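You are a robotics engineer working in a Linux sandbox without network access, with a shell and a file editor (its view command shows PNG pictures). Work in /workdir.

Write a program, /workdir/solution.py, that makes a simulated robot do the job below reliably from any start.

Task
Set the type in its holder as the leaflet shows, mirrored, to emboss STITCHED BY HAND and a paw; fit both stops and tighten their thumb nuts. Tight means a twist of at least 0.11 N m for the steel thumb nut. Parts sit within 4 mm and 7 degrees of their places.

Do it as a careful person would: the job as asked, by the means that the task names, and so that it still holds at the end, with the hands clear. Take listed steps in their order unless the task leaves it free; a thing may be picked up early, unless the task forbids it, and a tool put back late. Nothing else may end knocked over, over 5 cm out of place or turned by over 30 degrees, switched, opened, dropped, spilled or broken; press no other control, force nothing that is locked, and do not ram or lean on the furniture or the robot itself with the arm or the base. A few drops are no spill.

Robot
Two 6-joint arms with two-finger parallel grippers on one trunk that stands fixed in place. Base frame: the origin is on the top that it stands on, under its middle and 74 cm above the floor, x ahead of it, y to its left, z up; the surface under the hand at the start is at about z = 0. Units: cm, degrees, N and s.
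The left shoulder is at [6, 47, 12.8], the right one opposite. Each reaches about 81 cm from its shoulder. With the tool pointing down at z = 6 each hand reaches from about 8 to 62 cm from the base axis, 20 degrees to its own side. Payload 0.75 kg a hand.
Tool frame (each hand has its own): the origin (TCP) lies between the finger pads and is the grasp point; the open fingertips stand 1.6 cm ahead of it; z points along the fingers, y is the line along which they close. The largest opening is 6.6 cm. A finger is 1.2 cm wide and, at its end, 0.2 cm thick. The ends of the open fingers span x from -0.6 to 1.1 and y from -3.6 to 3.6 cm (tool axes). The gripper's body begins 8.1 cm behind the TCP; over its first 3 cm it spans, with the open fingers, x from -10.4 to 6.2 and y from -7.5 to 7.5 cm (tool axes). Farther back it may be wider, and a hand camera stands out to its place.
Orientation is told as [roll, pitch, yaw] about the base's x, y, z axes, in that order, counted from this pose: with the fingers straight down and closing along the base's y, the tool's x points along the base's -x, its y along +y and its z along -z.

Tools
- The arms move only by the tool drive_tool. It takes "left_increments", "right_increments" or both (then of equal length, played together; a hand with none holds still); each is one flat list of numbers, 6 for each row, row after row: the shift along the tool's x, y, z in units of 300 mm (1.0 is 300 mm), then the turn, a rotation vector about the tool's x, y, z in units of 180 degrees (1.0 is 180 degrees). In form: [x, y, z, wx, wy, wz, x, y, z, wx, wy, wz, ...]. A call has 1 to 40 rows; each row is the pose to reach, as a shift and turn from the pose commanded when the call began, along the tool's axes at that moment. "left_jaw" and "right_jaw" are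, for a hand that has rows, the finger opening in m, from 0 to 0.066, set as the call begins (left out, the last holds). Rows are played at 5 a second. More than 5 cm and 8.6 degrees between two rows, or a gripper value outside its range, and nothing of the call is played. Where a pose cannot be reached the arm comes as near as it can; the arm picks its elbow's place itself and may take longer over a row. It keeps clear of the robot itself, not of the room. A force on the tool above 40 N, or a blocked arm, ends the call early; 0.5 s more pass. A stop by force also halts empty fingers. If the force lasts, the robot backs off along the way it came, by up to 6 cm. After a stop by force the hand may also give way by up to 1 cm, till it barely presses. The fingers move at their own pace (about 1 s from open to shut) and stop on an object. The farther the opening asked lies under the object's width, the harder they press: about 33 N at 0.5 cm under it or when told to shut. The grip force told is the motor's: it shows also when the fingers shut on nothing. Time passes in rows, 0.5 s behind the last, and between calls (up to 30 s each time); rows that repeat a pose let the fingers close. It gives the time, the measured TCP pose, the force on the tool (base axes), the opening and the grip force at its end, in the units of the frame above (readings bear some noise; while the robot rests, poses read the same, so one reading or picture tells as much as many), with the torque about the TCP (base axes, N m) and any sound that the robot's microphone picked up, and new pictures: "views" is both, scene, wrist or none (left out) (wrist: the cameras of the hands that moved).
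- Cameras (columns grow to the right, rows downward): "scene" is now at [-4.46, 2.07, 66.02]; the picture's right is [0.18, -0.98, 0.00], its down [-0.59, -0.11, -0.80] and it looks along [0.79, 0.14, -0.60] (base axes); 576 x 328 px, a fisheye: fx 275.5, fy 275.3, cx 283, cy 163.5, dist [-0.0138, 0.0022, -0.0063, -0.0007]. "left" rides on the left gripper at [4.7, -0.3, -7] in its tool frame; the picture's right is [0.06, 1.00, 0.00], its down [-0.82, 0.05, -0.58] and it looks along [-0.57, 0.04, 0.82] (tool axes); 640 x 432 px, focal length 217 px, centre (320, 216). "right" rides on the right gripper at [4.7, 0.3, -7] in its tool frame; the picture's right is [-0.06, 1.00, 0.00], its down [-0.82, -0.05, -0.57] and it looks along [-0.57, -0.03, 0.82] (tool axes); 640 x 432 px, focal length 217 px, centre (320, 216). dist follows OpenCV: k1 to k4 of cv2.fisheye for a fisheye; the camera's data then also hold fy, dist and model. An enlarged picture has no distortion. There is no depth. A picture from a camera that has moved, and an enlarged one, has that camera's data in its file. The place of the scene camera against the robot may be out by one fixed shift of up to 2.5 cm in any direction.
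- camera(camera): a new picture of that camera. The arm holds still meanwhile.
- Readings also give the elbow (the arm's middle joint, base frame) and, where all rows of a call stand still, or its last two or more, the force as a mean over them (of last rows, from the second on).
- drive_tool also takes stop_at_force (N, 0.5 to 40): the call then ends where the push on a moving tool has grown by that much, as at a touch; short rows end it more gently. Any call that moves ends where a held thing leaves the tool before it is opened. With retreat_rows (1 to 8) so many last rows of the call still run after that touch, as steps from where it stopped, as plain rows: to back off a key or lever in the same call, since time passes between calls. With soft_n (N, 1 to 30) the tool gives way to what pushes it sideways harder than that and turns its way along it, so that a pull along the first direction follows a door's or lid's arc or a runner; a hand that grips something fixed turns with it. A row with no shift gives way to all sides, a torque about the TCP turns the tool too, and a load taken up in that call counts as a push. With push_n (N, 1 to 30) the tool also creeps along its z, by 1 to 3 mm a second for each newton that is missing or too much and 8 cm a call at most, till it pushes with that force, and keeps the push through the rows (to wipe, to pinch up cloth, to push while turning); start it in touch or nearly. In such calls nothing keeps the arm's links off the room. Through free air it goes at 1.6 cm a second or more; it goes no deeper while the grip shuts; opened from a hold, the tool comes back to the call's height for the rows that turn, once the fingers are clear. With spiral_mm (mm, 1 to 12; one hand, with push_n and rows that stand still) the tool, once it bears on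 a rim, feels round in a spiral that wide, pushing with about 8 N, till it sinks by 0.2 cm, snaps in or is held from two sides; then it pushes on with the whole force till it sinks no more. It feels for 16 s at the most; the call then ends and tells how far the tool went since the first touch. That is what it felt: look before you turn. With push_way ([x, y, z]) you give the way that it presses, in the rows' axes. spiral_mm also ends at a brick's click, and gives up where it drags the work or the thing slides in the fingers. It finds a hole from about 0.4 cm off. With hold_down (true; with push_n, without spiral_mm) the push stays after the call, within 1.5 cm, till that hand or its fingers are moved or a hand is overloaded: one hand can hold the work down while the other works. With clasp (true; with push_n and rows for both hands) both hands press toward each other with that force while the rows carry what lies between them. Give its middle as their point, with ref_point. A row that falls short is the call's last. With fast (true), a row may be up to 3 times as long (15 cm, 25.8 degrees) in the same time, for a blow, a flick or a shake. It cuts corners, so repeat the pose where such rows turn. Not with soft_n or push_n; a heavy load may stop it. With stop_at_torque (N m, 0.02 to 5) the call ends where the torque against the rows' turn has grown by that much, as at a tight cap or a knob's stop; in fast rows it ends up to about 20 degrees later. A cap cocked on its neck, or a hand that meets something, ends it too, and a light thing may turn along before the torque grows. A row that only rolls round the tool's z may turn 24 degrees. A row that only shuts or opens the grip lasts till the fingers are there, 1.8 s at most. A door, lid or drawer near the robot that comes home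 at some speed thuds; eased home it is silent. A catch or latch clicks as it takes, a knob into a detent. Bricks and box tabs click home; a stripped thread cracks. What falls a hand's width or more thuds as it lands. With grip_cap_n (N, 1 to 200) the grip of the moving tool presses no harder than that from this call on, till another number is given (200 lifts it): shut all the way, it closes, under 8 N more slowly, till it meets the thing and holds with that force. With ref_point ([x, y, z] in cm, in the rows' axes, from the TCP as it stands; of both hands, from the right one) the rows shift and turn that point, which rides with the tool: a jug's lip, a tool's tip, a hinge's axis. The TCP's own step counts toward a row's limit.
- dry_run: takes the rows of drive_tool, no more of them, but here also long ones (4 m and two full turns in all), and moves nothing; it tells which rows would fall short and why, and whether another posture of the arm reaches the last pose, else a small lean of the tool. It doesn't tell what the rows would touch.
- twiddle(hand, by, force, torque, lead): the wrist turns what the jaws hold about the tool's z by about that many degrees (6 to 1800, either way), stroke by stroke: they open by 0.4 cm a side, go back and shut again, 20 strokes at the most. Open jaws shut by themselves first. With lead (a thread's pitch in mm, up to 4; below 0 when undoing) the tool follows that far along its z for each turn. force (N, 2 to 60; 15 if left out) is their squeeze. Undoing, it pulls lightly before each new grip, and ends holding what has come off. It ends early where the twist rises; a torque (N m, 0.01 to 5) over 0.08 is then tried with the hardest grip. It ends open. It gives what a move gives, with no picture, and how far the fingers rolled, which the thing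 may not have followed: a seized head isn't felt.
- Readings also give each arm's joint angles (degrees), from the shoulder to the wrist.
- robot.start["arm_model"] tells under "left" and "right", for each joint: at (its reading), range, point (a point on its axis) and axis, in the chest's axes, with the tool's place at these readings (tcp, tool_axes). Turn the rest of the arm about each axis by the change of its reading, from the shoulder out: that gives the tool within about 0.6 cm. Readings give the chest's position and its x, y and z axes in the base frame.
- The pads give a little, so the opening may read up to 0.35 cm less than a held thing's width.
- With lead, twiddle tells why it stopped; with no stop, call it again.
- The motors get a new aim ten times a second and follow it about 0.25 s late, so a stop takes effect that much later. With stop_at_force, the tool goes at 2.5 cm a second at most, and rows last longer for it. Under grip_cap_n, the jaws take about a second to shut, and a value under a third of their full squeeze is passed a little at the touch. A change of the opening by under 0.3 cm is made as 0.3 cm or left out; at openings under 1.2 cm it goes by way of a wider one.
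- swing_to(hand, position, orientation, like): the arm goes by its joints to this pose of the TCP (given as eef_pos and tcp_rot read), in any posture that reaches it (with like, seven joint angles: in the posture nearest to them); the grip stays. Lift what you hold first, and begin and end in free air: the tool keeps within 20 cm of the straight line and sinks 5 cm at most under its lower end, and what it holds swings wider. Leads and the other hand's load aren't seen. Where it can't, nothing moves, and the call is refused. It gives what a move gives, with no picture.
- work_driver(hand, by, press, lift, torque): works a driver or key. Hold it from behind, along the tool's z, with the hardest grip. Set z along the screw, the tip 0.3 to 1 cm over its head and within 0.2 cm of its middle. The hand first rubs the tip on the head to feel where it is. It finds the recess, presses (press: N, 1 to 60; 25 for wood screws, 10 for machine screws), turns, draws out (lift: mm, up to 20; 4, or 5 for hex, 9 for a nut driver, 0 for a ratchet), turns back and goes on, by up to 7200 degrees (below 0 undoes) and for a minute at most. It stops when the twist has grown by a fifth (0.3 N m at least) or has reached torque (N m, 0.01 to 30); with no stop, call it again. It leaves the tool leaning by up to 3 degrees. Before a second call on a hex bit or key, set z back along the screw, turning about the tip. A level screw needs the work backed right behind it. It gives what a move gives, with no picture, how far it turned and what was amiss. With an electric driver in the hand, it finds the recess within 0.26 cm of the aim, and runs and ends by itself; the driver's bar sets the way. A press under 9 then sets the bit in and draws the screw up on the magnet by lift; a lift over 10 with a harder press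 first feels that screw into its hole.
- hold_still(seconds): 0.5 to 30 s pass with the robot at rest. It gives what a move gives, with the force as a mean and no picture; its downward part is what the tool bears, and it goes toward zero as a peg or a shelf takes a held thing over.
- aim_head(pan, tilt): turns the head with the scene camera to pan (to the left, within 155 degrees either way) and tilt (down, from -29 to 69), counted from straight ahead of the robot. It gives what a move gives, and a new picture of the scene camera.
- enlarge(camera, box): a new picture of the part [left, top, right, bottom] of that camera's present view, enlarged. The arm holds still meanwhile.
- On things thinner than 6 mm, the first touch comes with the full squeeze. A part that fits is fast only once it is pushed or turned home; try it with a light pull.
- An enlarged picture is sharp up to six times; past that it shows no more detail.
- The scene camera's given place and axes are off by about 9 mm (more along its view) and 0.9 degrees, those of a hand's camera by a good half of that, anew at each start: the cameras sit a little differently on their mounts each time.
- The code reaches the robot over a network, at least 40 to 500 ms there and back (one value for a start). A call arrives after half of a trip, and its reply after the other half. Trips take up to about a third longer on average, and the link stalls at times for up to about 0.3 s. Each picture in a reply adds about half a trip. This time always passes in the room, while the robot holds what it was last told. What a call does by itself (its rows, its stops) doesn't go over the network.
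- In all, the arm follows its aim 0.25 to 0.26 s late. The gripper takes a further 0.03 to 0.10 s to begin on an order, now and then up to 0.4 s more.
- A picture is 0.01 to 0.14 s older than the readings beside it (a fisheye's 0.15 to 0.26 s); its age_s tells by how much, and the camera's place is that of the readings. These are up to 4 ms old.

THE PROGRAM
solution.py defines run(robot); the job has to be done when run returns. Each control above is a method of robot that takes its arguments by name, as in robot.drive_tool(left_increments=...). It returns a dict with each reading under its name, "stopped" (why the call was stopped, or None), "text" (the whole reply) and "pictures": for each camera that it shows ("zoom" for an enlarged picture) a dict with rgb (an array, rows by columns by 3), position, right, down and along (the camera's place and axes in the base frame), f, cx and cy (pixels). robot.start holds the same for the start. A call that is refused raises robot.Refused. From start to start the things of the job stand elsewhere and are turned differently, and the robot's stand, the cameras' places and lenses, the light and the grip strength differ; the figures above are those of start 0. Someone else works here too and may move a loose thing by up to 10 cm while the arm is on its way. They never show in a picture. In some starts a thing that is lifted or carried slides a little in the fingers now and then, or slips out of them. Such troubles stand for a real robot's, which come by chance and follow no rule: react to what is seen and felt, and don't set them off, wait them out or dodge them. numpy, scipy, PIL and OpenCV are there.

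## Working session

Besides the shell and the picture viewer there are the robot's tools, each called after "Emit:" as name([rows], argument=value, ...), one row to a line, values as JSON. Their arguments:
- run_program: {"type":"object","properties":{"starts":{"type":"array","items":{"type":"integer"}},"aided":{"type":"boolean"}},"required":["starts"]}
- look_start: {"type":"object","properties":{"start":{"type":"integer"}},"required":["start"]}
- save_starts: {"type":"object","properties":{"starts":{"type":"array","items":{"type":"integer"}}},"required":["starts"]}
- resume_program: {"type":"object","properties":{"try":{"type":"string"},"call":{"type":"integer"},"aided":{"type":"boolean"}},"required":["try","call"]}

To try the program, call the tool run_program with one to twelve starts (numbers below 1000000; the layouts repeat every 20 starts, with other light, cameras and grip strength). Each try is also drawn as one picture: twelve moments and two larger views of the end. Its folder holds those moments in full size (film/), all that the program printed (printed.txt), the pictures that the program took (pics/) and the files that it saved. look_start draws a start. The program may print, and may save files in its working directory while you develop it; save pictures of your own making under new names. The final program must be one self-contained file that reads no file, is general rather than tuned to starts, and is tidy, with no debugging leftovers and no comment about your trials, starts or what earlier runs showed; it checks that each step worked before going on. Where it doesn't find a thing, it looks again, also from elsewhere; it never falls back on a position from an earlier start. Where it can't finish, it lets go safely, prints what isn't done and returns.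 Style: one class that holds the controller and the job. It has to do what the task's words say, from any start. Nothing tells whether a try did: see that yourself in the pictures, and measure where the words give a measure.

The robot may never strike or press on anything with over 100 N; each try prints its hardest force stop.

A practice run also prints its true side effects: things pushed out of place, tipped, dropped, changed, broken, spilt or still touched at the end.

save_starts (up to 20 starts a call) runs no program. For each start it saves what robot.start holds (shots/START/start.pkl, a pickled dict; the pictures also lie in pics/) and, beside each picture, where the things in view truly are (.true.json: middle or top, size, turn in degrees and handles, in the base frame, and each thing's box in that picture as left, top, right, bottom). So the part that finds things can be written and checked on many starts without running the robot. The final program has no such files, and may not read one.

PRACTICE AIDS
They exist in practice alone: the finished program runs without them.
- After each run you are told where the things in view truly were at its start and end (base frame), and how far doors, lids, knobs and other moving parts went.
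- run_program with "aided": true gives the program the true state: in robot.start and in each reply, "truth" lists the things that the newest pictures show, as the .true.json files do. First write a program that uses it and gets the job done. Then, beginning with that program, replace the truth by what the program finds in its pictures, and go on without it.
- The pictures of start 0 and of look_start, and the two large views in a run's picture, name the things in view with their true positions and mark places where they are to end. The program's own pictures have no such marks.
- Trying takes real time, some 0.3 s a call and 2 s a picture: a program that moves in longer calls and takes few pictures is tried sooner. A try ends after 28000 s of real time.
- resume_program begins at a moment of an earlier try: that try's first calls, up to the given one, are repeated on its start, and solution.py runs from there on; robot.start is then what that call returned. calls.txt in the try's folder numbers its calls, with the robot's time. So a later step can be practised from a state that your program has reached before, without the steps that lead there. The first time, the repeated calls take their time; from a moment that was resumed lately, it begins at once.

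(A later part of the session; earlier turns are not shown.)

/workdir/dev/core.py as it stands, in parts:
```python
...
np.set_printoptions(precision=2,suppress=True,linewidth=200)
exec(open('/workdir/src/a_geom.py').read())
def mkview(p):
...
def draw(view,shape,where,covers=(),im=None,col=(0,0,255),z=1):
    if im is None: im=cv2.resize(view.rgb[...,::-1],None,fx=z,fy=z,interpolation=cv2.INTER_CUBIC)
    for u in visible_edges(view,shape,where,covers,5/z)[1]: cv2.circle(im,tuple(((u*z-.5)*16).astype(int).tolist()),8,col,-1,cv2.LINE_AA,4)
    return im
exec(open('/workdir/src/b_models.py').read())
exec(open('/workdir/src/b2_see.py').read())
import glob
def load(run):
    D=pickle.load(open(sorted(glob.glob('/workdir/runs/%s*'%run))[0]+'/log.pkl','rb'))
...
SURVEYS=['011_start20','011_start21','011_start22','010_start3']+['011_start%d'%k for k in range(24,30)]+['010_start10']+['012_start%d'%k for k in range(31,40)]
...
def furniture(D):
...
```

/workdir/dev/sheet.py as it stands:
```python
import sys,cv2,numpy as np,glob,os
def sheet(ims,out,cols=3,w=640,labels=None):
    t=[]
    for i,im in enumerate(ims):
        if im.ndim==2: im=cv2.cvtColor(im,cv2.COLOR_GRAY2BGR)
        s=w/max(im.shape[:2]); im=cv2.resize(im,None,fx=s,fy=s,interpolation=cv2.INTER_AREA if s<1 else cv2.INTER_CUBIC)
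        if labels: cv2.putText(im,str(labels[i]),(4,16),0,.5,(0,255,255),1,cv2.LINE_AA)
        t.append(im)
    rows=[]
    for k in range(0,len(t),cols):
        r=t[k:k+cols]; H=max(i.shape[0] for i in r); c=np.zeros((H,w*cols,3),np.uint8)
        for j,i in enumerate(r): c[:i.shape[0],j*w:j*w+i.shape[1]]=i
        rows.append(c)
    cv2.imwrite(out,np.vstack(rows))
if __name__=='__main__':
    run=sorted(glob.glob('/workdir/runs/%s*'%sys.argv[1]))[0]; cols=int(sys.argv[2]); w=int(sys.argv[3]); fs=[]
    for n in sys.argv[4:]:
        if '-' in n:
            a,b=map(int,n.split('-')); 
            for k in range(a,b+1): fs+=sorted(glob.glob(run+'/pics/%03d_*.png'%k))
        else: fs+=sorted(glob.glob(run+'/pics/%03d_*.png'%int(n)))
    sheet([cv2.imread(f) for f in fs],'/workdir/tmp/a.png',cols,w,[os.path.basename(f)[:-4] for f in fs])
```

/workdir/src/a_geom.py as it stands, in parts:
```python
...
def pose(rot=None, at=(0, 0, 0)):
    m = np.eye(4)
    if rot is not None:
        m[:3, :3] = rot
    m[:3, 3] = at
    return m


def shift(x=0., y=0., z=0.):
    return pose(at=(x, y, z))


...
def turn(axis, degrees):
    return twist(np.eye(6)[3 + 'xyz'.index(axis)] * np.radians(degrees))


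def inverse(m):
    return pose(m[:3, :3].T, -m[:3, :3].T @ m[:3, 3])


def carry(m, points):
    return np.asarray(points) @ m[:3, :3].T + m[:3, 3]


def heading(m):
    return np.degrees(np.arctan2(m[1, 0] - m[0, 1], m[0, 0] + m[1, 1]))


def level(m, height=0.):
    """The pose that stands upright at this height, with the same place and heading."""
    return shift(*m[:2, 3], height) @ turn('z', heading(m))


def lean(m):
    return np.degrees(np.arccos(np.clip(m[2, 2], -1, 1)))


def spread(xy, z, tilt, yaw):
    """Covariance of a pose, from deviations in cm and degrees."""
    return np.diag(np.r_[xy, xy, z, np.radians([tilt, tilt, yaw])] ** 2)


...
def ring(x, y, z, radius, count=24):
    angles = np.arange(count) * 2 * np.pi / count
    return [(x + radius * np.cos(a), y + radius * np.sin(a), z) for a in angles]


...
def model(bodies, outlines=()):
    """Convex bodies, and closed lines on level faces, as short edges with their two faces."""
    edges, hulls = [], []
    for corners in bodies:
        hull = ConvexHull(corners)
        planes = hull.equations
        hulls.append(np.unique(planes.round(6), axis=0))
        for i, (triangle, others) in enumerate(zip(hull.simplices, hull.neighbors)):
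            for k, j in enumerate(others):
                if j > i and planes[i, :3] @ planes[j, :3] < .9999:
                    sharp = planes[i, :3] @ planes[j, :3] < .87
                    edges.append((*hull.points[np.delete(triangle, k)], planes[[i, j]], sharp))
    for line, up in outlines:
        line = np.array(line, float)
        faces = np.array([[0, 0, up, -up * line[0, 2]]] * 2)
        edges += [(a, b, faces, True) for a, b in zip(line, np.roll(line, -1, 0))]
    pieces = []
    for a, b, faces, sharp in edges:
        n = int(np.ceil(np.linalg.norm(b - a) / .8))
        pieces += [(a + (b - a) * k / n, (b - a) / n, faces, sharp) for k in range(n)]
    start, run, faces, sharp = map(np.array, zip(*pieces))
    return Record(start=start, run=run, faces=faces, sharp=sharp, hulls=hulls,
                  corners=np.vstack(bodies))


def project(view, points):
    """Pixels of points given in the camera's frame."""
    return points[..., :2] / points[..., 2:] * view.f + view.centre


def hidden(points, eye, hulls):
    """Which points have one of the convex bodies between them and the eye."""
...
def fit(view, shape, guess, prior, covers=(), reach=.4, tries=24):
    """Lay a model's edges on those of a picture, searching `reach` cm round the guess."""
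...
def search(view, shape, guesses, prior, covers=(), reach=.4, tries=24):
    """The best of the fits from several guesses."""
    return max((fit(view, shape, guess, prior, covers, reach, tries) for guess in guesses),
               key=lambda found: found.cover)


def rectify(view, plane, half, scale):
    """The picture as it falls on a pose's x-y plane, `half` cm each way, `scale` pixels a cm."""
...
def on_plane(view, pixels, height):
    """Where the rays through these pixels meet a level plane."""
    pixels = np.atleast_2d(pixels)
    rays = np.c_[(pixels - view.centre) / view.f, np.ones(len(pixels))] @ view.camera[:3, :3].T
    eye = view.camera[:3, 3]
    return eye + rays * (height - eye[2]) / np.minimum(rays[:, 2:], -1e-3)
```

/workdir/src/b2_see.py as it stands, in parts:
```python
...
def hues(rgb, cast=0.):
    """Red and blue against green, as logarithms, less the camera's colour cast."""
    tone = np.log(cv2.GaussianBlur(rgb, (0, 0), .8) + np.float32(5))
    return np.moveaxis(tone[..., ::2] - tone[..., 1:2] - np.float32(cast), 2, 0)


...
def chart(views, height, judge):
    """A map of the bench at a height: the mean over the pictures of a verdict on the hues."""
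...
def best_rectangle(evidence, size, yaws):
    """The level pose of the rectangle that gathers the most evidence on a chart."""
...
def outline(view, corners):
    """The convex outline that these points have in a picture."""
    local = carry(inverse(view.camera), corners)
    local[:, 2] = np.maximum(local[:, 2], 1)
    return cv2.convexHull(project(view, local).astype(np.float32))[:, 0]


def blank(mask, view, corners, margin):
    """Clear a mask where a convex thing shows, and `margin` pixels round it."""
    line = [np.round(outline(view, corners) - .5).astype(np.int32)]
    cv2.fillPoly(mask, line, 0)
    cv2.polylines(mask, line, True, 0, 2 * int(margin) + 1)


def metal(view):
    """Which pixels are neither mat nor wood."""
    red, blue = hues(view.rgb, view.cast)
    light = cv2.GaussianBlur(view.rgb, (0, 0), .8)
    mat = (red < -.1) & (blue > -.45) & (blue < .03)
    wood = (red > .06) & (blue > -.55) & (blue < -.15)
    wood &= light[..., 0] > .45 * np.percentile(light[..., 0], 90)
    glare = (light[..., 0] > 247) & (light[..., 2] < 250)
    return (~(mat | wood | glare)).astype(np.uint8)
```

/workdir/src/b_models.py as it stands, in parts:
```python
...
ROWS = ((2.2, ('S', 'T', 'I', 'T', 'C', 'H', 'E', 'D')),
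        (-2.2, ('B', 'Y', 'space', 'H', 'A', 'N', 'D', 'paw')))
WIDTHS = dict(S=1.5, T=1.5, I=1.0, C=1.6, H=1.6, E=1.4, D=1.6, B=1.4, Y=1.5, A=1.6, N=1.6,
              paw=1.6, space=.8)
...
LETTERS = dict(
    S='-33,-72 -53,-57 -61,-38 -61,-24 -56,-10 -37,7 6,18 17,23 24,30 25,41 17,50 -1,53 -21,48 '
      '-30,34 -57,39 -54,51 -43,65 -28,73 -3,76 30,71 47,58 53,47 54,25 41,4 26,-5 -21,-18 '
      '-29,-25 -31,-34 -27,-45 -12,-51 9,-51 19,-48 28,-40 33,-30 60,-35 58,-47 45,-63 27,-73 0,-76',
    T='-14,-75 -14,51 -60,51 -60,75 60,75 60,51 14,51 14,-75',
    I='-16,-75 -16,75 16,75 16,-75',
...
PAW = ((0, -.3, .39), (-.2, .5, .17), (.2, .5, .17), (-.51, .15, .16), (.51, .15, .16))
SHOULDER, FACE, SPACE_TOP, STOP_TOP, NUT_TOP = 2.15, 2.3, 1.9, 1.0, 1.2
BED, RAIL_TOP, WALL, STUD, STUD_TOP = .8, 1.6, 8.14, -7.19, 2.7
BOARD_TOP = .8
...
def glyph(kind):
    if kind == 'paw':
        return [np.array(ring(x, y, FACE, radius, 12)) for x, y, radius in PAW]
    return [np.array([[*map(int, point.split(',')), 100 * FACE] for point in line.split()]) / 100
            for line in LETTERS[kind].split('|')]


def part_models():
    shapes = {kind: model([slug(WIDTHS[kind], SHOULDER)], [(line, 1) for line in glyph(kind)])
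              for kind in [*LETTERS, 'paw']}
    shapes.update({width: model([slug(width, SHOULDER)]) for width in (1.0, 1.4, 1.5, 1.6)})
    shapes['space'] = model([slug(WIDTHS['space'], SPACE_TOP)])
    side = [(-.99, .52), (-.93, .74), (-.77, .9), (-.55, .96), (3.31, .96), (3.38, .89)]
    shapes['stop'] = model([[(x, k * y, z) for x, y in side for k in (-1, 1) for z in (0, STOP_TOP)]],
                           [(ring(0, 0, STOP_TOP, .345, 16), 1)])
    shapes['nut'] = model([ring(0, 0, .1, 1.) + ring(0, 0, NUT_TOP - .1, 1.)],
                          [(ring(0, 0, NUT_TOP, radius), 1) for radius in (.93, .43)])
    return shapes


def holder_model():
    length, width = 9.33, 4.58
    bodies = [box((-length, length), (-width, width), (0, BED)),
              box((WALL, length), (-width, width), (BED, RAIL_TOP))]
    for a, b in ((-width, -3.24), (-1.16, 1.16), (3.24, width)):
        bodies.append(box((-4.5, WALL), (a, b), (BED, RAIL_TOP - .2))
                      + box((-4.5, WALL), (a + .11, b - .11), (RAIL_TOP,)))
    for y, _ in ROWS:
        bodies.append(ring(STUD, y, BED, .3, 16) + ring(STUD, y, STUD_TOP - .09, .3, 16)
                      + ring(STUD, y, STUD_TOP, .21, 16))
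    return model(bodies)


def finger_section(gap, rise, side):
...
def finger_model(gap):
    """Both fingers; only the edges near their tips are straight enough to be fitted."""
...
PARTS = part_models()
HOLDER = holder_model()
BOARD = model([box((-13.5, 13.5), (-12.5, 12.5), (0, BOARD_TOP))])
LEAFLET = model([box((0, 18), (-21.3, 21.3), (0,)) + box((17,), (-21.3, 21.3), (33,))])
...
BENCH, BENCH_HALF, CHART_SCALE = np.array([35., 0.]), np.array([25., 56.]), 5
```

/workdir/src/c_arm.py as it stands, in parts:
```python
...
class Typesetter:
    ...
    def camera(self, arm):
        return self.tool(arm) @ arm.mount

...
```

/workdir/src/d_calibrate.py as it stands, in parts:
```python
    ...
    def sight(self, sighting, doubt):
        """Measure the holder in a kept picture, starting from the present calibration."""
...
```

```bash
cd /workdir
python - <<'E'
s=open('/workdir/src/a_geom.py').read()
s=s.replace('''def spread(xy, z, tilt, yaw):
    """Covariance of a pose, from deviations in cm and degrees."""
    return np.diag(np.r_[xy, xy, z, np.radians([tilt, tilt, yaw])] ** 2)
''','''def spread(xy, z, tilt, yaw, where=np.eye(4)):
    """Covariance of a pose in its own axes, from deviations in the bench's axes."""
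    axes = np.kron(np.eye(2), where[:3, :3])
    return axes.T @ np.diag(np.r_[xy, xy, z, np.radians([tilt, tilt, yaw])] ** 2) @ axes
''')
s=s.replace('''                  corners=np.vstack(bodies))''','''                  corners=corners, middle=(corners.min(0) + corners.max(0)) / 2)''')
s=s.replace('''    return Record(start=start''','''    corners = np.vstack(bodies)
    return Record(start=start''')
s=s.replace('''    for corners in bodies:
        hull = ConvexHull(corners)''','''    for body in bodies:
        hull = ConvexHull(body)''')
open('/workdir/src/a_geom.py','w').write(s)
s=open('/workdir/src/b2_see.py').read()
s=s.replace("(light[..., 2] < 250)","(light[..., 2] < 250) & (blue > -.55)")
open('/workdir/src/b2_see.py','w').write(s)
E
cat > src/b3_know.py <<'E'


# ---------------------------------------------------------------- telling the parts apart

def stencil(kind, yaw):
    """A piece of type from above, a pixel a mm: its bright letter, and the face round it."""
    x = WIDTHS[kind] / 2 - .05
    layers = []
    for lines in (glyph(kind), [[(x, .95, 0), (-x, .95, 0), (-x, -.95, 0), (x, -.95, 0)]]):
        fine = np.zeros((108, 108), np.float32)
        lines = [np.round(carry(turn('z', yaw), line)[:, :2] * 640 + 856).astype(np.int32) for line in lines]
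        cv2.fillPoly(fine, lines, 1, shift=4)
        layers.append(cv2.resize(fine, (27, 27), interpolation=cv2.INTER_AREA))
    ink, face = cv2.GaussianBlur(layers[0], (0, 0), .7).ravel(), (layers[1] > .6).ravel()
    ink = face * (ink - ink[face].mean())
    return ink / np.linalg.norm(ink), face / face.sum()


STENCIL_KEYS = [(kind, yaw) for kind in GLYPHS for yaw in range(0, 360, 6)]
STENCILS = np.float32([stencil(*key) for key in STENCIL_KEYS]).transpose(1, 2, 0)


def letter_guesses(view, top):
    """The likeliest letters whose face lies near a point: likeness, kind and pose."""
    flat = cv2.GaussianBlur(rectify(view, shift(*top), (2.55, 2.55), 10)[..., 0].astype(np.float32), (0, 0), .6)
    patches = np.lib.stride_tricks.sliding_window_view(flat, (27, 27)).reshape(-1, 27 * 27)
    ink, face = STENCILS
    variance = patches ** 2 @ face - (patches @ face) ** 2
    likeness = patches @ ink / np.sqrt((np.maximum(variance, 0) + 25) * (face > 0).sum(0))
    best = likeness.max(0).reshape(len(GLYPHS), -1)
    guesses = []
    for k in np.argsort(-best.max(1))[:3]:
        key = k * best.shape[1] + best[k].argmax()
        kind, yaw = STENCIL_KEYS[key]
        row, column = divmod(likeness[:, key].argmax(), 25)
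        place = top + [(column - 12) / 10, (row - 12) / 10, -FACE]
        guesses.append((best[k].max(), kind, shift(*place) @ turn('z', yaw)))
    return guesses


def attitudes(kind):
    """Ways in which a part may lie, as rotations, and whether each rests on a face."""
    tips = [(about, angle) for about in range(0, 360 if kind == 'stop' else 91, 45)
            for angle in range(15, 181, 15) if kind != 'nut' or about == 0 and angle <= 90]
    tips += [(0, 0)]
    turns = [(turn('z', yaw) @ turn('x', angle) @ turn('z', about))[:3, :3]
             for about, angle in tips for yaw in range(0, 360, 8)]
    return np.array(turns), np.repeat([about % 90 == 0 and angle % 90 == 0 for about, angle in tips], 45)


ATTITUDES = {kind: attitudes(kind) for kind in PARTS if kind not in GLYPHS}


def blob(mask, pixel, size):
    """The patch of a mask that lies nearest to a pixel, rid of lines thinner than `size`."""
    disc = cv2.getStructuringElement(cv2.MORPH_ELLIPSE, (int(size) | 1,) * 2)
    mask = cv2.morphologyEx(mask.astype(np.uint8), cv2.MORPH_OPEN, disc)
    lines = cv2.findContours(mask, cv2.RETR_EXTERNAL, cv2.CHAIN_APPROX_NONE)[0]
    lines = [line for line in lines if cv2.contourArea(line) > 4 * size ** 2]
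    nearness = [cv2.pointPolygonTest(line, tuple(map(float, pixel)), True) for line in lines]
    return lines[np.argmax(nearness)][:, 0] + .5 if lines and max(nearness) > -3 * size else None


def outline_guesses(view, line, kind, ground):
    """Poses in which a part would have this outline: misfit, pose and whether it rests on a face."""
    shape, (turns, resting) = PARTS[kind], ATTITUDES[kind]
    eye, middle = view.camera[:3, 3], on_plane(view, line.mean(0), ground + .9)[0]
    ray = (middle - eye) / np.linalg.norm(middle - eye)
    rays = on_plane(view, line, ground) - eye
    rim = rays * ((middle - eye) @ ray / (rays @ ray))[:, None] + eye - middle
    across = np.array(ring(0, 0, 0, 1))[:, :2] @ np.linalg.svd(ray[None])[2][1:]
    corners = (shape.corners - shape.middle) @ turns.transpose(0, 2, 1)
    miss = (rim @ across.T).max(0) - (corners @ across.T).max(1)
    slide = miss @ across * 2 / len(across)
    misfit = np.sqrt(((miss - slide @ across.T) ** 2).mean(1))
    guesses = []
    for rests, count in ((True, 4), (False, 4)):
        chosen = []
        for k in np.argsort(np.where(resting == rests, misfit, 9))[:300]:
            if len(chosen) < count and resting[k] == rests and all(
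                    (turns[k] * turns[j]).sum() < 2.8 if kind != 'nut' else abs(turns[k][:, 2] @ turns[j][:, 2]) < .9
                    for j in chosen):
                chosen.append(k)
        for k in chosen:
            way = middle + slide[k] - eye
            centre = eye + way * (ground - corners[k, :, 2].min() - eye[2]) / way[2]
            guesses.append((misfit[k], kind, pose(turns[k], centre - turns[k] @ shape.middle), rests))
    return guesses


def overlap(view, line, corners):
    """How well a thing's outline and a patch's agree, from 0 to 1."""
    a, b = cv2.convexHull(line.astype(np.float32)), outline(view, corners)
    both = cv2.intersectConvexConvex(a, b)[0]
    return both / (cv2.contourArea(a) + cv2.contourArea(b) - both)


def recognise(view, point, ground, covers=()):
    """The part that a close-up shows at a point, or None."""
    pixel = project(view, carry(inverse(view.camera), point))
    scale = view.f / np.linalg.norm(point - view.camera[:3, 3])
    options = []
    for likeness, kind, guess in letter_guesses(view, on_plane(view, pixel, ground + FACE)[0]):
        for yaw in (0, 180) if kind in 'SH' else (0,):
            for tilt, bonus in ((1, .06), (15, 0)):
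                if likeness > .55:
                    found = fit(view, PARTS[kind], guess @ turn('z', yaw), spread(.3, .5, tilt, 5), covers, .3, 40)
                    options.append(Record(kind=kind, pose=found.pose, cover=found.cover, like=likeness, resting=tilt == 1,
                                          score=found.cover + bonus + likeness - .7))
    if max([option.score for option in options], default=0) < .8:
        blue = hues(view.rgb, view.cast)[1]
        for kinds, mask in ((['stop'], blue > .08), (['space', *PLAIN], blue < -.6), (['nut'], metal(view))):
            line = blob(mask, pixel, .3 * scale)
            if line is None:
                continue
            guesses = [guess for kind in kinds for guess in outline_guesses(view, line, kind, ground)]
            for _, kind, guess, rests in sorted(guesses, key=lambda g: g[0] - .04 * g[3])[:20]:
                found = fit(view, PARTS[kind], guess, spread(.3, .4, 1 if rests else 12, 6, guess), covers, .35)
                agreement = overlap(view, line, carry(found.pose, PARTS[kind].corners))
                options.append(Record(kind=kind, pose=found.pose, cover=found.cover, like=agreement, resting=rests,
                                      score=found.cover + .06 * rests + agreement - .9))
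            break
    return max(options, key=lambda option: option.score, default=None)
E
python - <<'E'
s=open('/workdir/src/b_models.py').read()
s=s.replace("for kind in [*LETTERS, 'paw']}","for kind in GLYPHS}").replace("for width in (1.0, 1.4, 1.5, 1.6)}","for width in PLAIN}")
s=s.replace("SHOULDER, FACE, SPACE_TOP","GLYPHS, PLAIN = [*LETTERS, 'paw'], (1.0, 1.4, 1.5, 1.6)\nSHOULDER, FACE, SPACE_TOP")
open('/workdir/src/b_models.py','w').write(s)
s=open('/workdir/dev/core.py').read()
s=s.replace("import glob\n","exec(open('/workdir/src/b3_know.py').read())\nimport glob\n",1)
open('/workdir/dev/core.py','w').write(s)
E
cd dev; cat > g1.py <<'E'
from core import *
import time,multiprocessing as mp
cv2.setNumThreads(1)
def one(r):
    D=load(r); out=[]; rng=np.random.default_rng(0)
    for l in D['log']:
        t=l['tag']
        if not isinstance(t,dict): continue
        v=l['view']; c=np.array(t['centre'])+rng.normal(size=3)*[.2,.2,0]; ground=.8 if t['foot_top_z'][0]>.4 else 0
        t0=time.time(); p=recognise(v,c,ground,[(finger_model(6.6),l['tool'])])
        name=t['name'].split()[1].upper() if t['name'][0]=='l' else t['name'].split()[0]
        out.append((r,name,t,p,time.time()-t0,v))
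    return out
if __name__=='__main__':
    R=sum(mp.Pool(2).map(one,SURVEYS),[]); pickle.dump(R,open('/workdir/tmp/g1.pkl','wb'))
    print(len(R),np.mean([r[4] for r in R]))
E
cat > g1r.py <<'E'
from core import *
R=pickle.load(open('/workdir/tmp/g1.pkl','rb')); ims=[]; lab=[]; from collections import Counter,defaultdict
flip=defaultdict(list); sc=defaultdict(list)
for r,name,t,p,dt,v in R:
    ok=p is not None
    if ok and t['tilt']<45:
        ok=p.kind==name and abs(lean(p.pose)-t['tilt'])<5
        if ok: flip[name].append(int(round(((heading(p.pose)-t['yaw']+45)%360-45)/90))); sc['up' if name!='space' else 'space'].append(p.score)
    elif ok:
        ok=(p.kind=='space')==(name=='space') and p.kind not in GLYPHS and min(abs(lean(p.pose)-t['tilt']),abs(180-lean(p.pose)-t['tilt']))<5 and abs((WIDTHS['space'] if p.kind=='space' else p.kind if p.kind in PLAIN else 9)-WIDTHS[name])<.15
        if ok: sc['lying'].append(p.score)
    if not ok:
        ims.append(draw(v,PARTS[p.kind],p.pose)[:,104:536] if p else v.rgb[:,104:536,::-1].copy()); lab.append('%s %s t%d>%s'%(r[9:],name,t['tilt'],p and '%s t%d %.2f %.2f'%(p.kind,lean(p.pose),p.cover,p.like)))
print({k:dict(Counter(v)) for k,v in flip.items()}); print({k:(len(v),np.percentile(v,[0,2,10,50]).round(2)) for k,v in sc.items()}); print(len(ims))
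if ims: sheet(ims[:24],'/workdir/tmp/a.png',6,300,lab)
E
OMP_NUM_THREADS=1 python g1.py && python g1r.py
```

```text
420 0.12578236375536236
{'E': {0: 18}, 'N': {2: 7, 0: 12}, 'T': {0: 40, 2: 4}, 'C': {0: 24}, 'Y': {0: 28}, 'space': {0: 9, 2: 8}, 'I': {0: 11, 2: 10}, 'H': {0: 41}, 'A': {0: 22}, 'B': {0: 17}, 'D': {0: 49}, 'S': {0: 23}, 'paw': {0: 1}}
{'up': (307, array([0.24, 0.99, 1.13, 1.21])), 'space': (17, array([0.78, 0.78, 0.81, 0.99])), 'lying': (24, array([0.72, 0.74, 0.79, 0.85]))}
72
```

View /workdir/tmp/a.png

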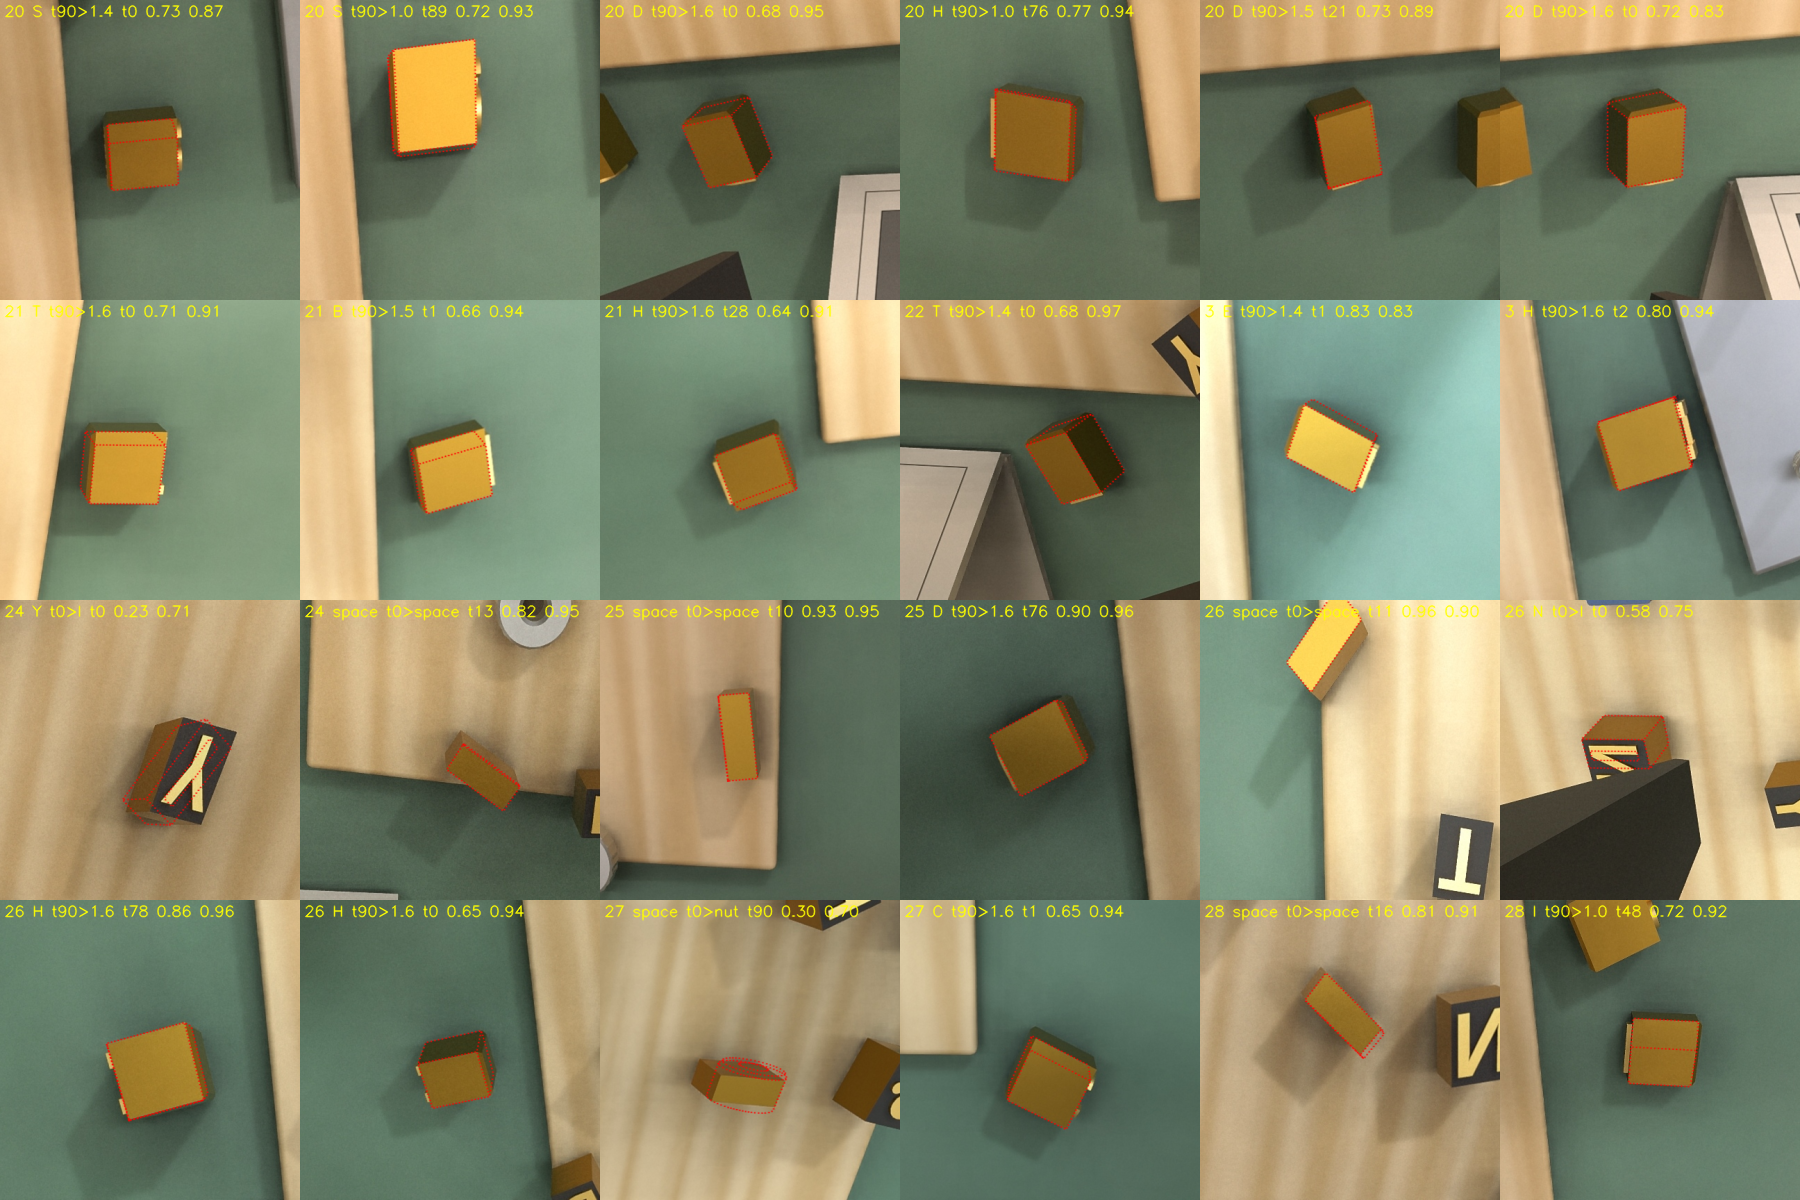

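```bash
cd /workdir/dev; cat > g2.py <<'E'
from core import *
R=pickle.load(open('/workdir/tmp/g1.pkl','rb')); ims=[]
S=[x for x in R if x[2]['tilt']>45][::6][:12]+[x for x in R if x[1]=='space' and x[2]['tilt']<45][::4][:6]
for r,name,t,p,dt,v in S:
    red,blue=hues(cv2.GaussianBlur(v.rgb,(0,0),1.2),v.cast)
    u=project(v,carry(inverse(v.camera),t['centre'])).astype(int); x0=np.clip(u[0]-130,0,380); y0=np.clip(u[1]-130,0,172); sl=np.s_[y0:y0+260,x0:x0+260]
    c=cv2.applyColorMap(np.clip((blue+.8)/.8*255,0,255).astype(np.uint8),cv2.COLORMAP_JET)
    ims+= [v.rgb[...,::-1][sl].copy(),c[sl]]
sheet(ims,'/workdir/tmp/a.png',12,160)
for r,name,t,p,dt,v in R:
    if p and name=='T' and p.kind=='T' and abs((heading(p.pose)-t['yaw'])%360-180)<20: print(r,t['centre'],t['yaw'],heading(p.pose),p.score)
E
python g2.py
```

```text
011_start29 [35.2, 26.3, 2.0] -81.0 100.8059770779956 0.37243314184107157
012_start31 [39.8, 25.0, 2.0] 134.0 -47.40604712657624 0.3878066389722583
012_start31 [28.6, 27.3, 2.0] 28.0 -153.47915275469305 0.470403945880969
012_start35 [45.0, 29.2, 2.0] -167.0 10.464425647705097 0.24109417119676968
```

View /workdir/tmp/a.png

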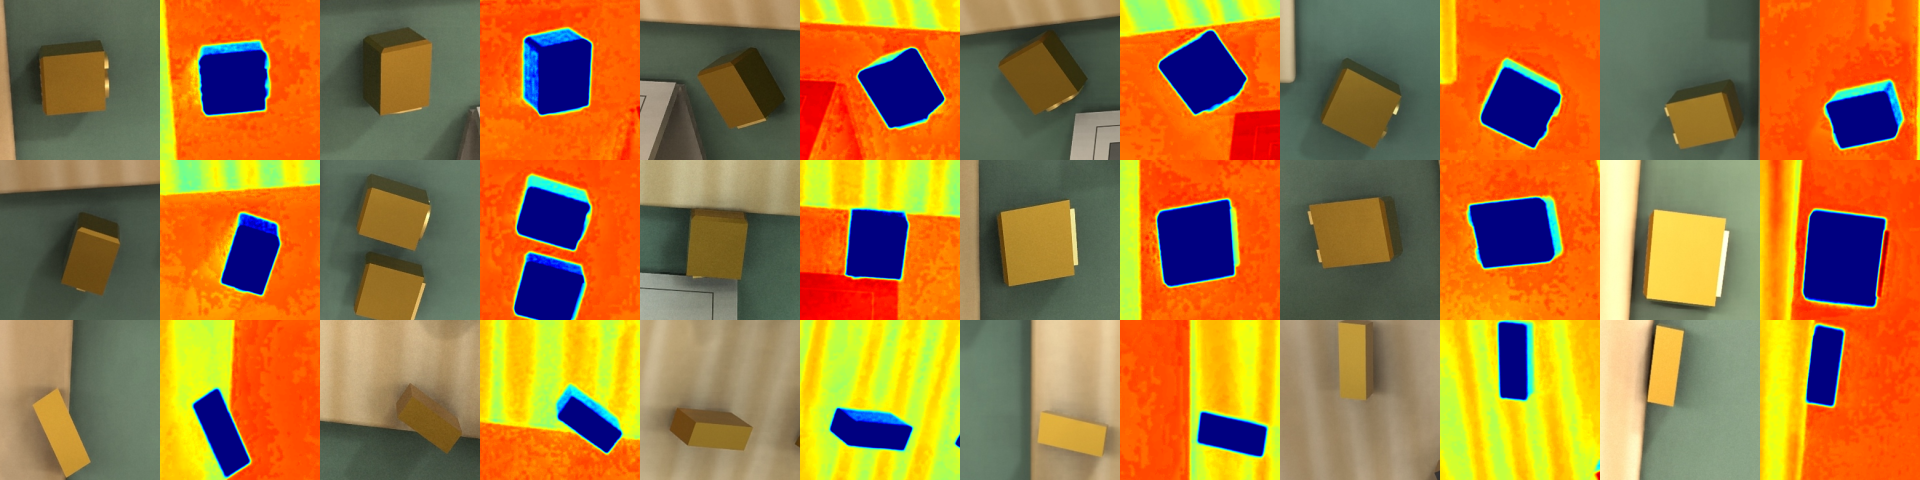

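```bash
cd /workdir; python - <<'E'
s=open('/workdir/src/b3_know.py').read()
s=s.replace("    tips += [(0, 0)]\n","    tips = [tip for tip in tips + [(0, 0)] if tip[1] > 45 or kind not in PLAIN]\n")
s=s.replace("on_plane(view, pixel, ground + FACE)[0]):","on_plane(view, pixel, ground + 1.1)[0] + [0, 0, FACE - 1.1]):")
s=s.replace("""        blue = hues(view.rgb, view.cast)[1]
        for kinds, mask in ((['stop'], blue > .08), (['space', *PLAIN], blue < -.6), (['nut'], metal(view))):""","""        red, blue = hues(cv2.GaussianBlur(view.rgb, (0, 0), 1.2), view.cast)
        brass = blue < np.where(red < .03, -.35, -.49)
        for kinds, mask in ((['stop'], blue > .08), (['space', *PLAIN], brass), (['nut'], metal(view))):""")
s=s.replace("    return max(options, key","    view.options = options\n    return max(options, key")
s=s.replace("like=agreement,","like=agreement, support=found.support, misfit=_,")
open('/workdir/src/b3_know.py','w').write(s)
E
cd dev; OMP_NUM_THREADS=1 python g1.py && python g1r.py
```

```text
420 0.13003403686341786
{'E': {0: 17}, 'N': {2: 7, 0: 12}, 'T': {0: 40, 2: 2}, 'C': {0: 24}, 'Y': {0: 28}, 'space': {2: 11, 0: 11}, 'I': {0: 11, 2: 10}, 'H': {0: 42}, 'A': {0: 22}, 'B': {0: 17}, 'D': {0: 52}, 'S': {0: 23}, 'paw': {0: 1}}
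{'up': (308, array([0.47, 1.05, 1.14, 1.21])), 'space': (22, array([0.83, 0.87, 0.94, 1.01])), 'lying': (58, array([0.8 , 0.81, 0.82, 0.88]))}
32
```

View /workdir/tmp/a.png

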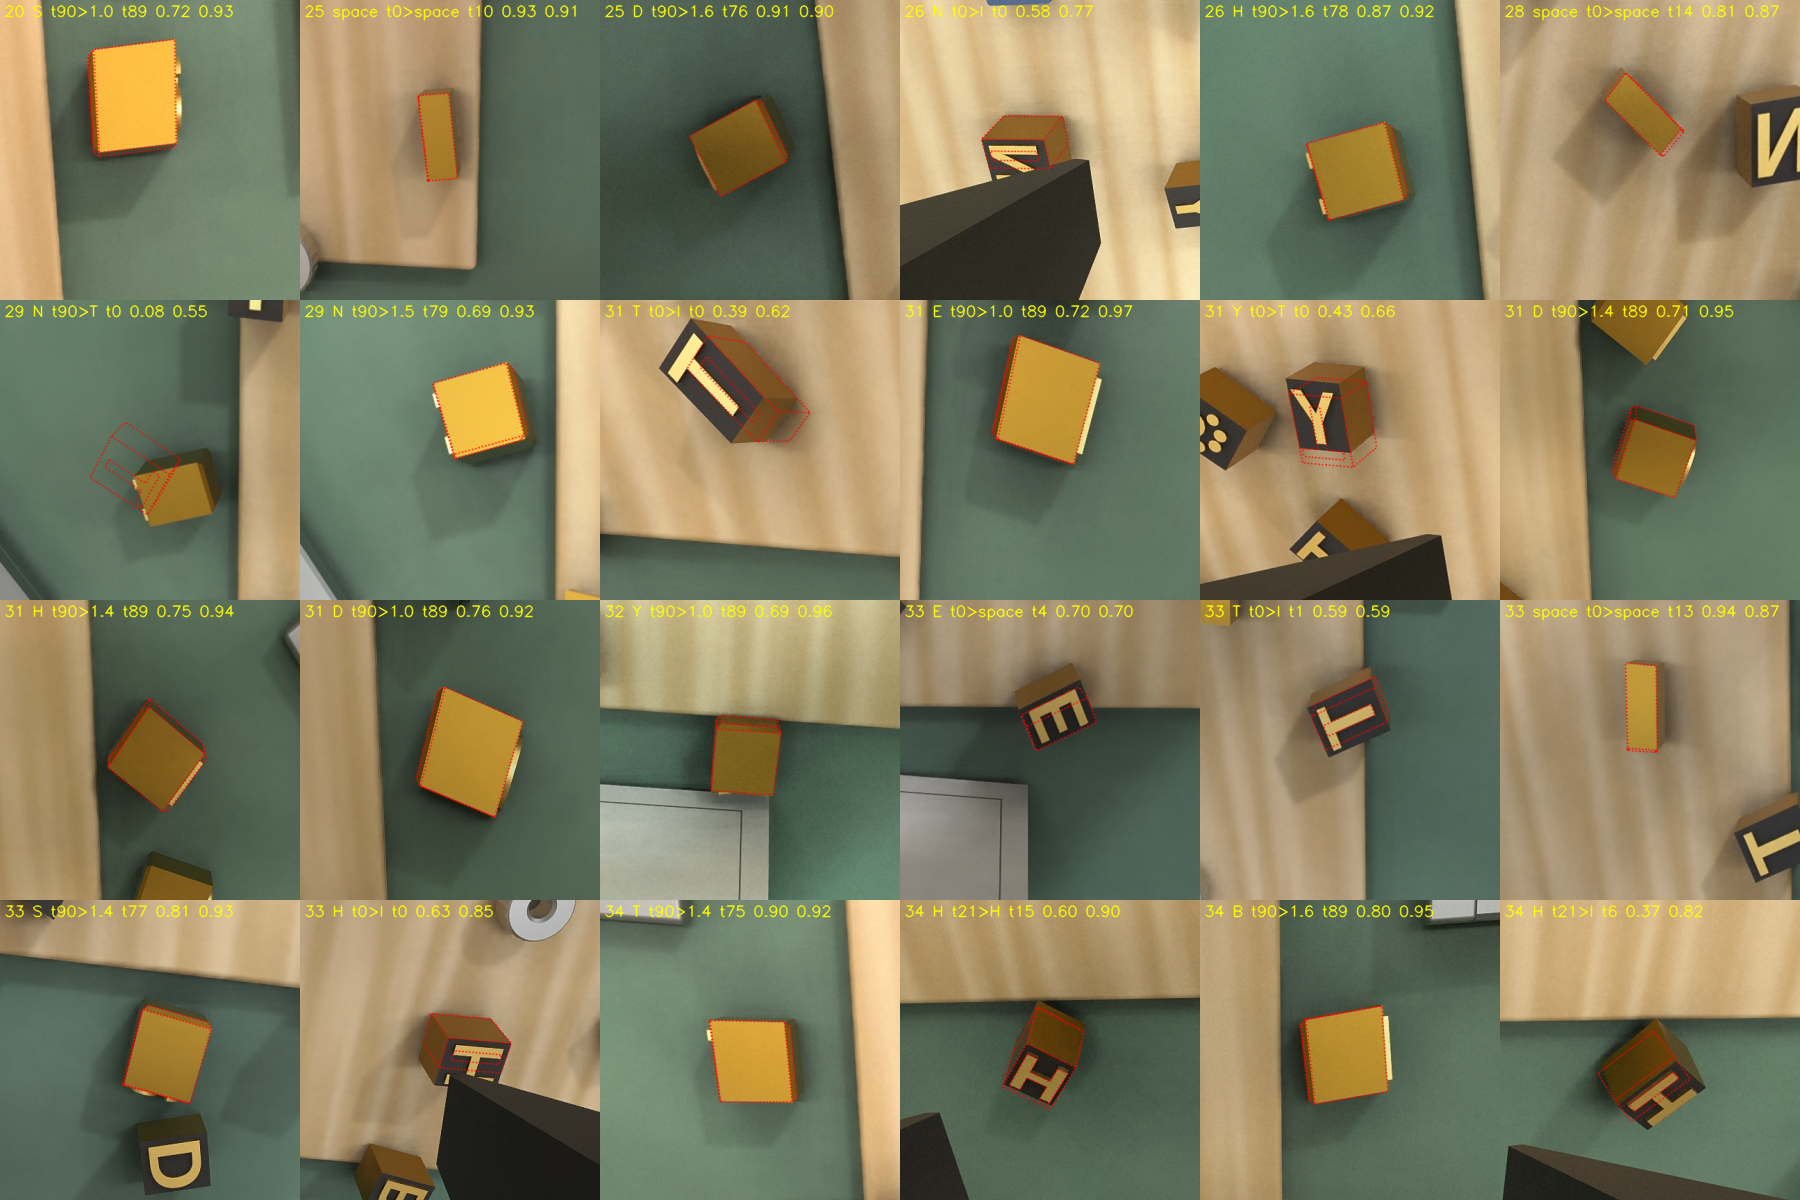

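```bash
cd /workdir; python - <<'E'
s=open('/workdir/src/b3_know.py').read()
a=s.index('def recognise(')
s=s[:a]+'''def recognise(view, point, ground, covers=()):
    """The part that a close-up shows at a point, with its pose and a score; None if there is none."""
    pixel = project(view, carry(inverse(view.camera), point))
    options = []
    top = on_plane(view, pixel, ground + 1.1)[0] + [0, 0, FACE - 1.1]
    for likeness, kind, guess in letter_guesses(view, top):
        for yaw in () if likeness < .6 else (0, 180) if kind in 'SH' else (0,):
            start = guess @ turn('z', yaw)
            tipped = [start @ shift(z=FACE) @ turn(axis, angle) @ shift(z=-FACE)
                      for axis in 'xy' for angle in (-20, 20)]
            for rests, starts in ((True, [start]), (False, tipped)):
                found = search(view, PARTS[kind], starts, spread(.3, .5, 1 if rests else 12, 5), covers, .3)
                options.append(Record(kind=kind, pose=found.pose, rests=rests,
                                      score=found.cover + .12 * rests + likeness - .8))
    if max([option.score for option in options], default=0) < .8:
        red, blue = hues(cv2.GaussianBlur(view.rgb, (0, 0), 1.2), view.cast)
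        brass = blue < np.where(red < .03, -.35, -.49)
        size = .35 * view.f / np.linalg.norm(point - view.camera[:3, 3])
        for kinds, mask in ((['stop'], blue > .06), (['space', *PLAIN], brass), (['nut'], metal(view))):
            line = blob(mask, pixel, size)
            if line is None:
                continue
            guesses = [guess for kind in kinds for guess in outline_guesses(view, line, kind, ground)]
            for _, kind, guess, rests in sorted(guesses, key=lambda g: g[0] - .04 * g[3])[:24]:
                found = fit(view, PARTS[kind], guess, spread(.3, .4, 1 if rests else 12, 6, guess), covers, .35)
                agreement = overlap(view, line, carry(found.pose, PARTS[kind].corners))
                options.append(Record(kind=kind, pose=found.pose, rests=rests, cover=found.cover, agreement=agreement,
                                      score=found.cover + .12 * rests + (agreement - .9) * (2.5 if mask is brass else .7)))
            break
    view.options = options
    return max(options, key=lambda option: option.score, default=None)
'''
open('/workdir/src/b3_know.py','w').write(s)
s=open('/workdir/src/b_models.py').read()
s=s.replace("""    return model(bodies)

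""","""    return model(bodies)

""")
open('/workdir/src/b_models.py','w').write(s)
s=open('/workdir/src/a_geom.py').read()
s=s.replace("corners=corners, middle","bodies=bodies, corners=corners, middle")
open('/workdir/src/a_geom.py','w').write(s)
E
cat > src/e_survey.py <<'E'

    # ------------------------------------------------------------ what stands where

    def covers(self, arm):
        """What hides things from a hand's camera: the fingers and their load."""
        hand = self.tool(arm)
        held = [(PARTS[arm.load.kind], hand @ inverse(arm.load.grip))] if arm.load else []
        return [(finger_model(arm.gap), hand)] + held

    def things(self, but=None):
        """The model and the pose of all that stands on the bench."""
        loose = [(PARTS[part.kind], part.pose) for part in self.parts if part is not but]
        fitted = [(PARTS[place.kind], self.holder @ place.found) for place in self.places
                  if place.found is not None and place is not but]
        return [(HOLDER, self.holder)] + self.furniture + loose + fitted

    def ground(self, point):
        """The height of the top under a point: that of a board, or of the mat."""
        return BOARD_TOP * any(shape is BOARD and depth(shape, where, [(*point[:2], .4)]) < .1
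                               for shape, where in self.furniture)

    def map_furniture(self, views):
        """Find the leaflet's stand and the two boards in the survey's pictures."""
        evidence = chart(views, 0, lambda red, blue: 1. * (blue > -.1) - (red < -.09))
        evidence[:, :int((45 - BENCH[0] + BENCH_HALF[0]) * CHART_SCALE)] = -1
        self.furniture = [(LEAFLET, best_rectangle(evidence, (3, 42), np.arange(-10, 10, .5)) @ shift(-1.5))]
        evidence = chart(views, BOARD_TOP, lambda red, blue: 1. * (red > 0) * (blue < -.12) - (red < -.08) * (blue < 0))
        for side in (1, -1):
            half = evidence * (side * (np.arange(len(evidence)) - len(evidence) / 2) > 0)[:, None]
            board = best_rectangle(half, (27, 25), range(-20, 21))
            for view in views:
                if side * view.camera[1, 3] > 0 and view.camera[0, 3] > board[0, 3]:
                    board = level(fit(view, BOARD, board, spread(.3, .01, .01, .5), reach=.5).pose)
            self.furniture.append((BOARD, board))

    def examine(self, arm, point):
        """Recognise what lies at a point, if the camera has the whole of it in sight."""
        view, covers = self.close_up(arm, point, 6), self.covers(arm)
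        part = recognise(view, point, self.ground(point), covers)
        if part is None or part.score < .6:
            return None
        corners = carry(part.pose, PARTS[part.kind].corners)
        pixels = outline(view, corners)
        into = inverse(covers[0][1])
        if (pixels < 0).any() or (pixels > view.rgb.shape[1::-1]).any() or hidden(
                carry(into, corners), carry(into, view.camera[:3, 3]), covers[0][0].hulls).mean() > .1:
            return None
        return part

    def scan(self, arm, view, near=None):
        """Note the parts in a picture that are not known yet, or only those near a point."""
        mask = metal(view)
        scale = view.f / view.camera[2, 3]
        for shape, where in self.things() + self.covers(arm):
            for body in shape.bodies if shape is not BOARD else ():
                blank(mask, view, carry(where, body), .4 * scale)
        mask = cv2.morphologyEx(mask, cv2.MORPH_OPEN, np.ones((int(.2 * scale) + 1,) * 2))
        for _ in range(20):
            _, density, _, pixel = cv2.minMaxLoc(cv2.GaussianBlur(mask.astype(np.float32), (0, 0), .5 * scale))
            if density < .25:
                return
            cv2.circle(mask, pixel, int(scale), 0, -1)
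            point = on_plane(view, pixel, 1.4)[0]
            if not (8 < point[0] < 60 and abs(point[1]) < 56) or near is not None and distance(point, near) > 7:
                continue
            part = self.examine(arm, point)
            if part is not None:
                blank(mask, view, carry(part.pose, PARTS[part.kind].corners), .4 * scale)
                self.parts = [other for other in self.parts if distance(centre(other), centre(part)) > 1] + [part]
E
cat >> src/a_geom.py <<'E'


def depth(shape, where, points):
    """How far the nearest of the points lies outside a model; below zero it is inside."""
    local = carry(inverse(where), points)
    return min((local @ planes[:, :3].T + planes[:, 3]).max(1).min() for planes in shape.hulls)


def distance(a, b):
    """The distance between two points as seen from above."""
    return np.hypot(a[0] - b[0], a[1] - b[1])
E
cat >> src/b3_know.py <<'E'


def centre(part):
    return carry(part.pose, PARTS[part.kind].middle)
E
cd dev; cat > g3.py <<'E'
from core import *
import time,multiprocessing as mp
from collections import Counter
cv2.setNumThreads(1)
exec(''.join(open('/workdir/src/%s.py'%n).read() for n in ('c_arm','d_calibrate','e_survey')))
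class Off(Typesetter):
    def __init__(s,D): s.arms=D['arms']; s.holder=D['holder']; s.parts=[]; s.places=[]; s.log=[]
    def tool(s,arm): return s.cur['tool']
    def close_up(s,arm,point,span):
        v=s.cur['view']; loc=carry(inverse(v.camera),point); u=project(v,loc); z=2.4
        o=np.clip(u-np.array([320,216])/z,0,np.array([640,432])*(1-1/z))
        im=cv2.warpAffine(v.rgb,np.array([[z,0,-o[0]*z+(z-1)/2],[0,z,-o[1]*z+(z-1)/2]]),(640,432),flags=cv2.INTER_CUBIC)
        s.last=Record(rgb=im,f=v.f*z,centre=(v.centre-o)*z,camera=v.camera,cast=v.cast,blurred={}); return s.last
    def examine(s,arm,point):
        p=super().examine(arm,point); s.last.blurred={}; s.log.append((p,s.last,point)); return p
def one(r):
    D=load(r); o=Off(D); S=[l for l in D['log'] if l['tag']=='station']; o.map_furniture([l['view'] for l in S])
    for l in S:
        arm=[a for a in o.arms if a.name==l['arm']][0]; arm.load=None; arm.gap=6.6; o.cur=l; o.scan(arm,l['view'])
    return r,o.parts,o.log,D['truth'],o.furniture,o.holder
if __name__=='__main__':
    R=mp.Pool(2).map(one,SURVEYS); pickle.dump(R,open('/workdir/tmp/g3.pkl','wb'))
    want=Counter([k for _,row in ROWS for k in row]+['stop','nut']*2)
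    for r,parts,log,truth,_,_ in R:
        have=Counter(p.kind for p in parts)
        print(r[9:],len(parts),'looks',len(log),'miss',*(want-have).elements(),'| extra',*(have-want).elements(),'| lean',*['%s:%d'%(p.kind,lean(p.pose)) for p in parts if not p.rests or (lean(p.pose)>5 and p.kind not in PLAIN)],'| min %.2f'%min(p.score for p in parts))
E
time OMP_NUM_THREADS=1 python g3.py
```

```text
20 18 looks 60 miss S H D D nut nut | extra 1.4 1.6 1.6 1.6 | lean stop:179 stop:178 | min 0.79
21 18 looks 57 miss T H B paw nut nut | extra 1.6 1.5 1.4 1.4 | lean stop:179 space:89 stop:19 | min 0.63
22 20 looks 47 miss S T | extra 1.5 1.5 | lean stop:179 | min 0.63
3 17 looks 93 miss T H H E stop nut nut | extra 1.4 1.5 1.6 1.6 | lean stop:178 | min 0.70
24 19 looks 43 miss B paw nut | extra 1.5 1.4 | lean stop:179 | min 0.68
25 19 looks 46 miss D A nut | extra 1.5 1.6 | lean stop:92 space:89 | min 0.60
26 17 looks 59 miss H stop nut nut | extra 1.5 | lean stop:178 | min 0.80
27 19 looks 36 miss C nut | extra 1.6 | lean stop:179 | min 0.65
28 18 looks 56 miss I H B nut nut | extra 1.0 1.0 1.5 | lean stop:179 | min 0.69
29 18 looks 52 miss E D A N nut nut | extra 1.6 1.6 1.6 1.4 | lean space:1 stop:151 stop:178 | min 0.69
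10 19 looks 35 miss S E N nut | extra 1.6 1.5 1.4 | lean stop:179 | min 0.60
31 19 looks 70 miss C H E D A nut | extra 1.0 1.6 1.6 1.6 1.5 | lean space:89 stop:179 | min 0.62
32 18 looks 30 miss T B Y nut nut | extra 1.0 1.5 1.4 | lean stop:177 | min 0.84
33 18 looks 49 miss S T space nut | extra 1.6 1.6 | lean stop:178 stop:179 | min 0.65
34 19 looks 54 miss T H B paw nut | extra 1.4 1.4 1.6 1.6 | lean stop:178 H:18 | min 0.74
35 19 looks 40 miss I H D nut | extra 1.6 1.6 1.0 | lean stop:88 | min 0.61
36 18 looks 30 miss T H space nut nut | extra 1.4 1.0 1.6 | lean stop:179 1.6:75 | min 0.77
37 19 looks 34 miss C H N nut | extra 1.5 1.6 1.6 | lean stop:25 | min 0.62
38 19 looks 35 miss I E Y nut | extra 1.4 1.6 1.0 | lean stop:22 space:89 | min 0.65
39 20 looks 42 miss T | extra 1.5 | lean | min 0.63
real	1m46.904s
user	3m10.151s
sys	0m3.125s
```

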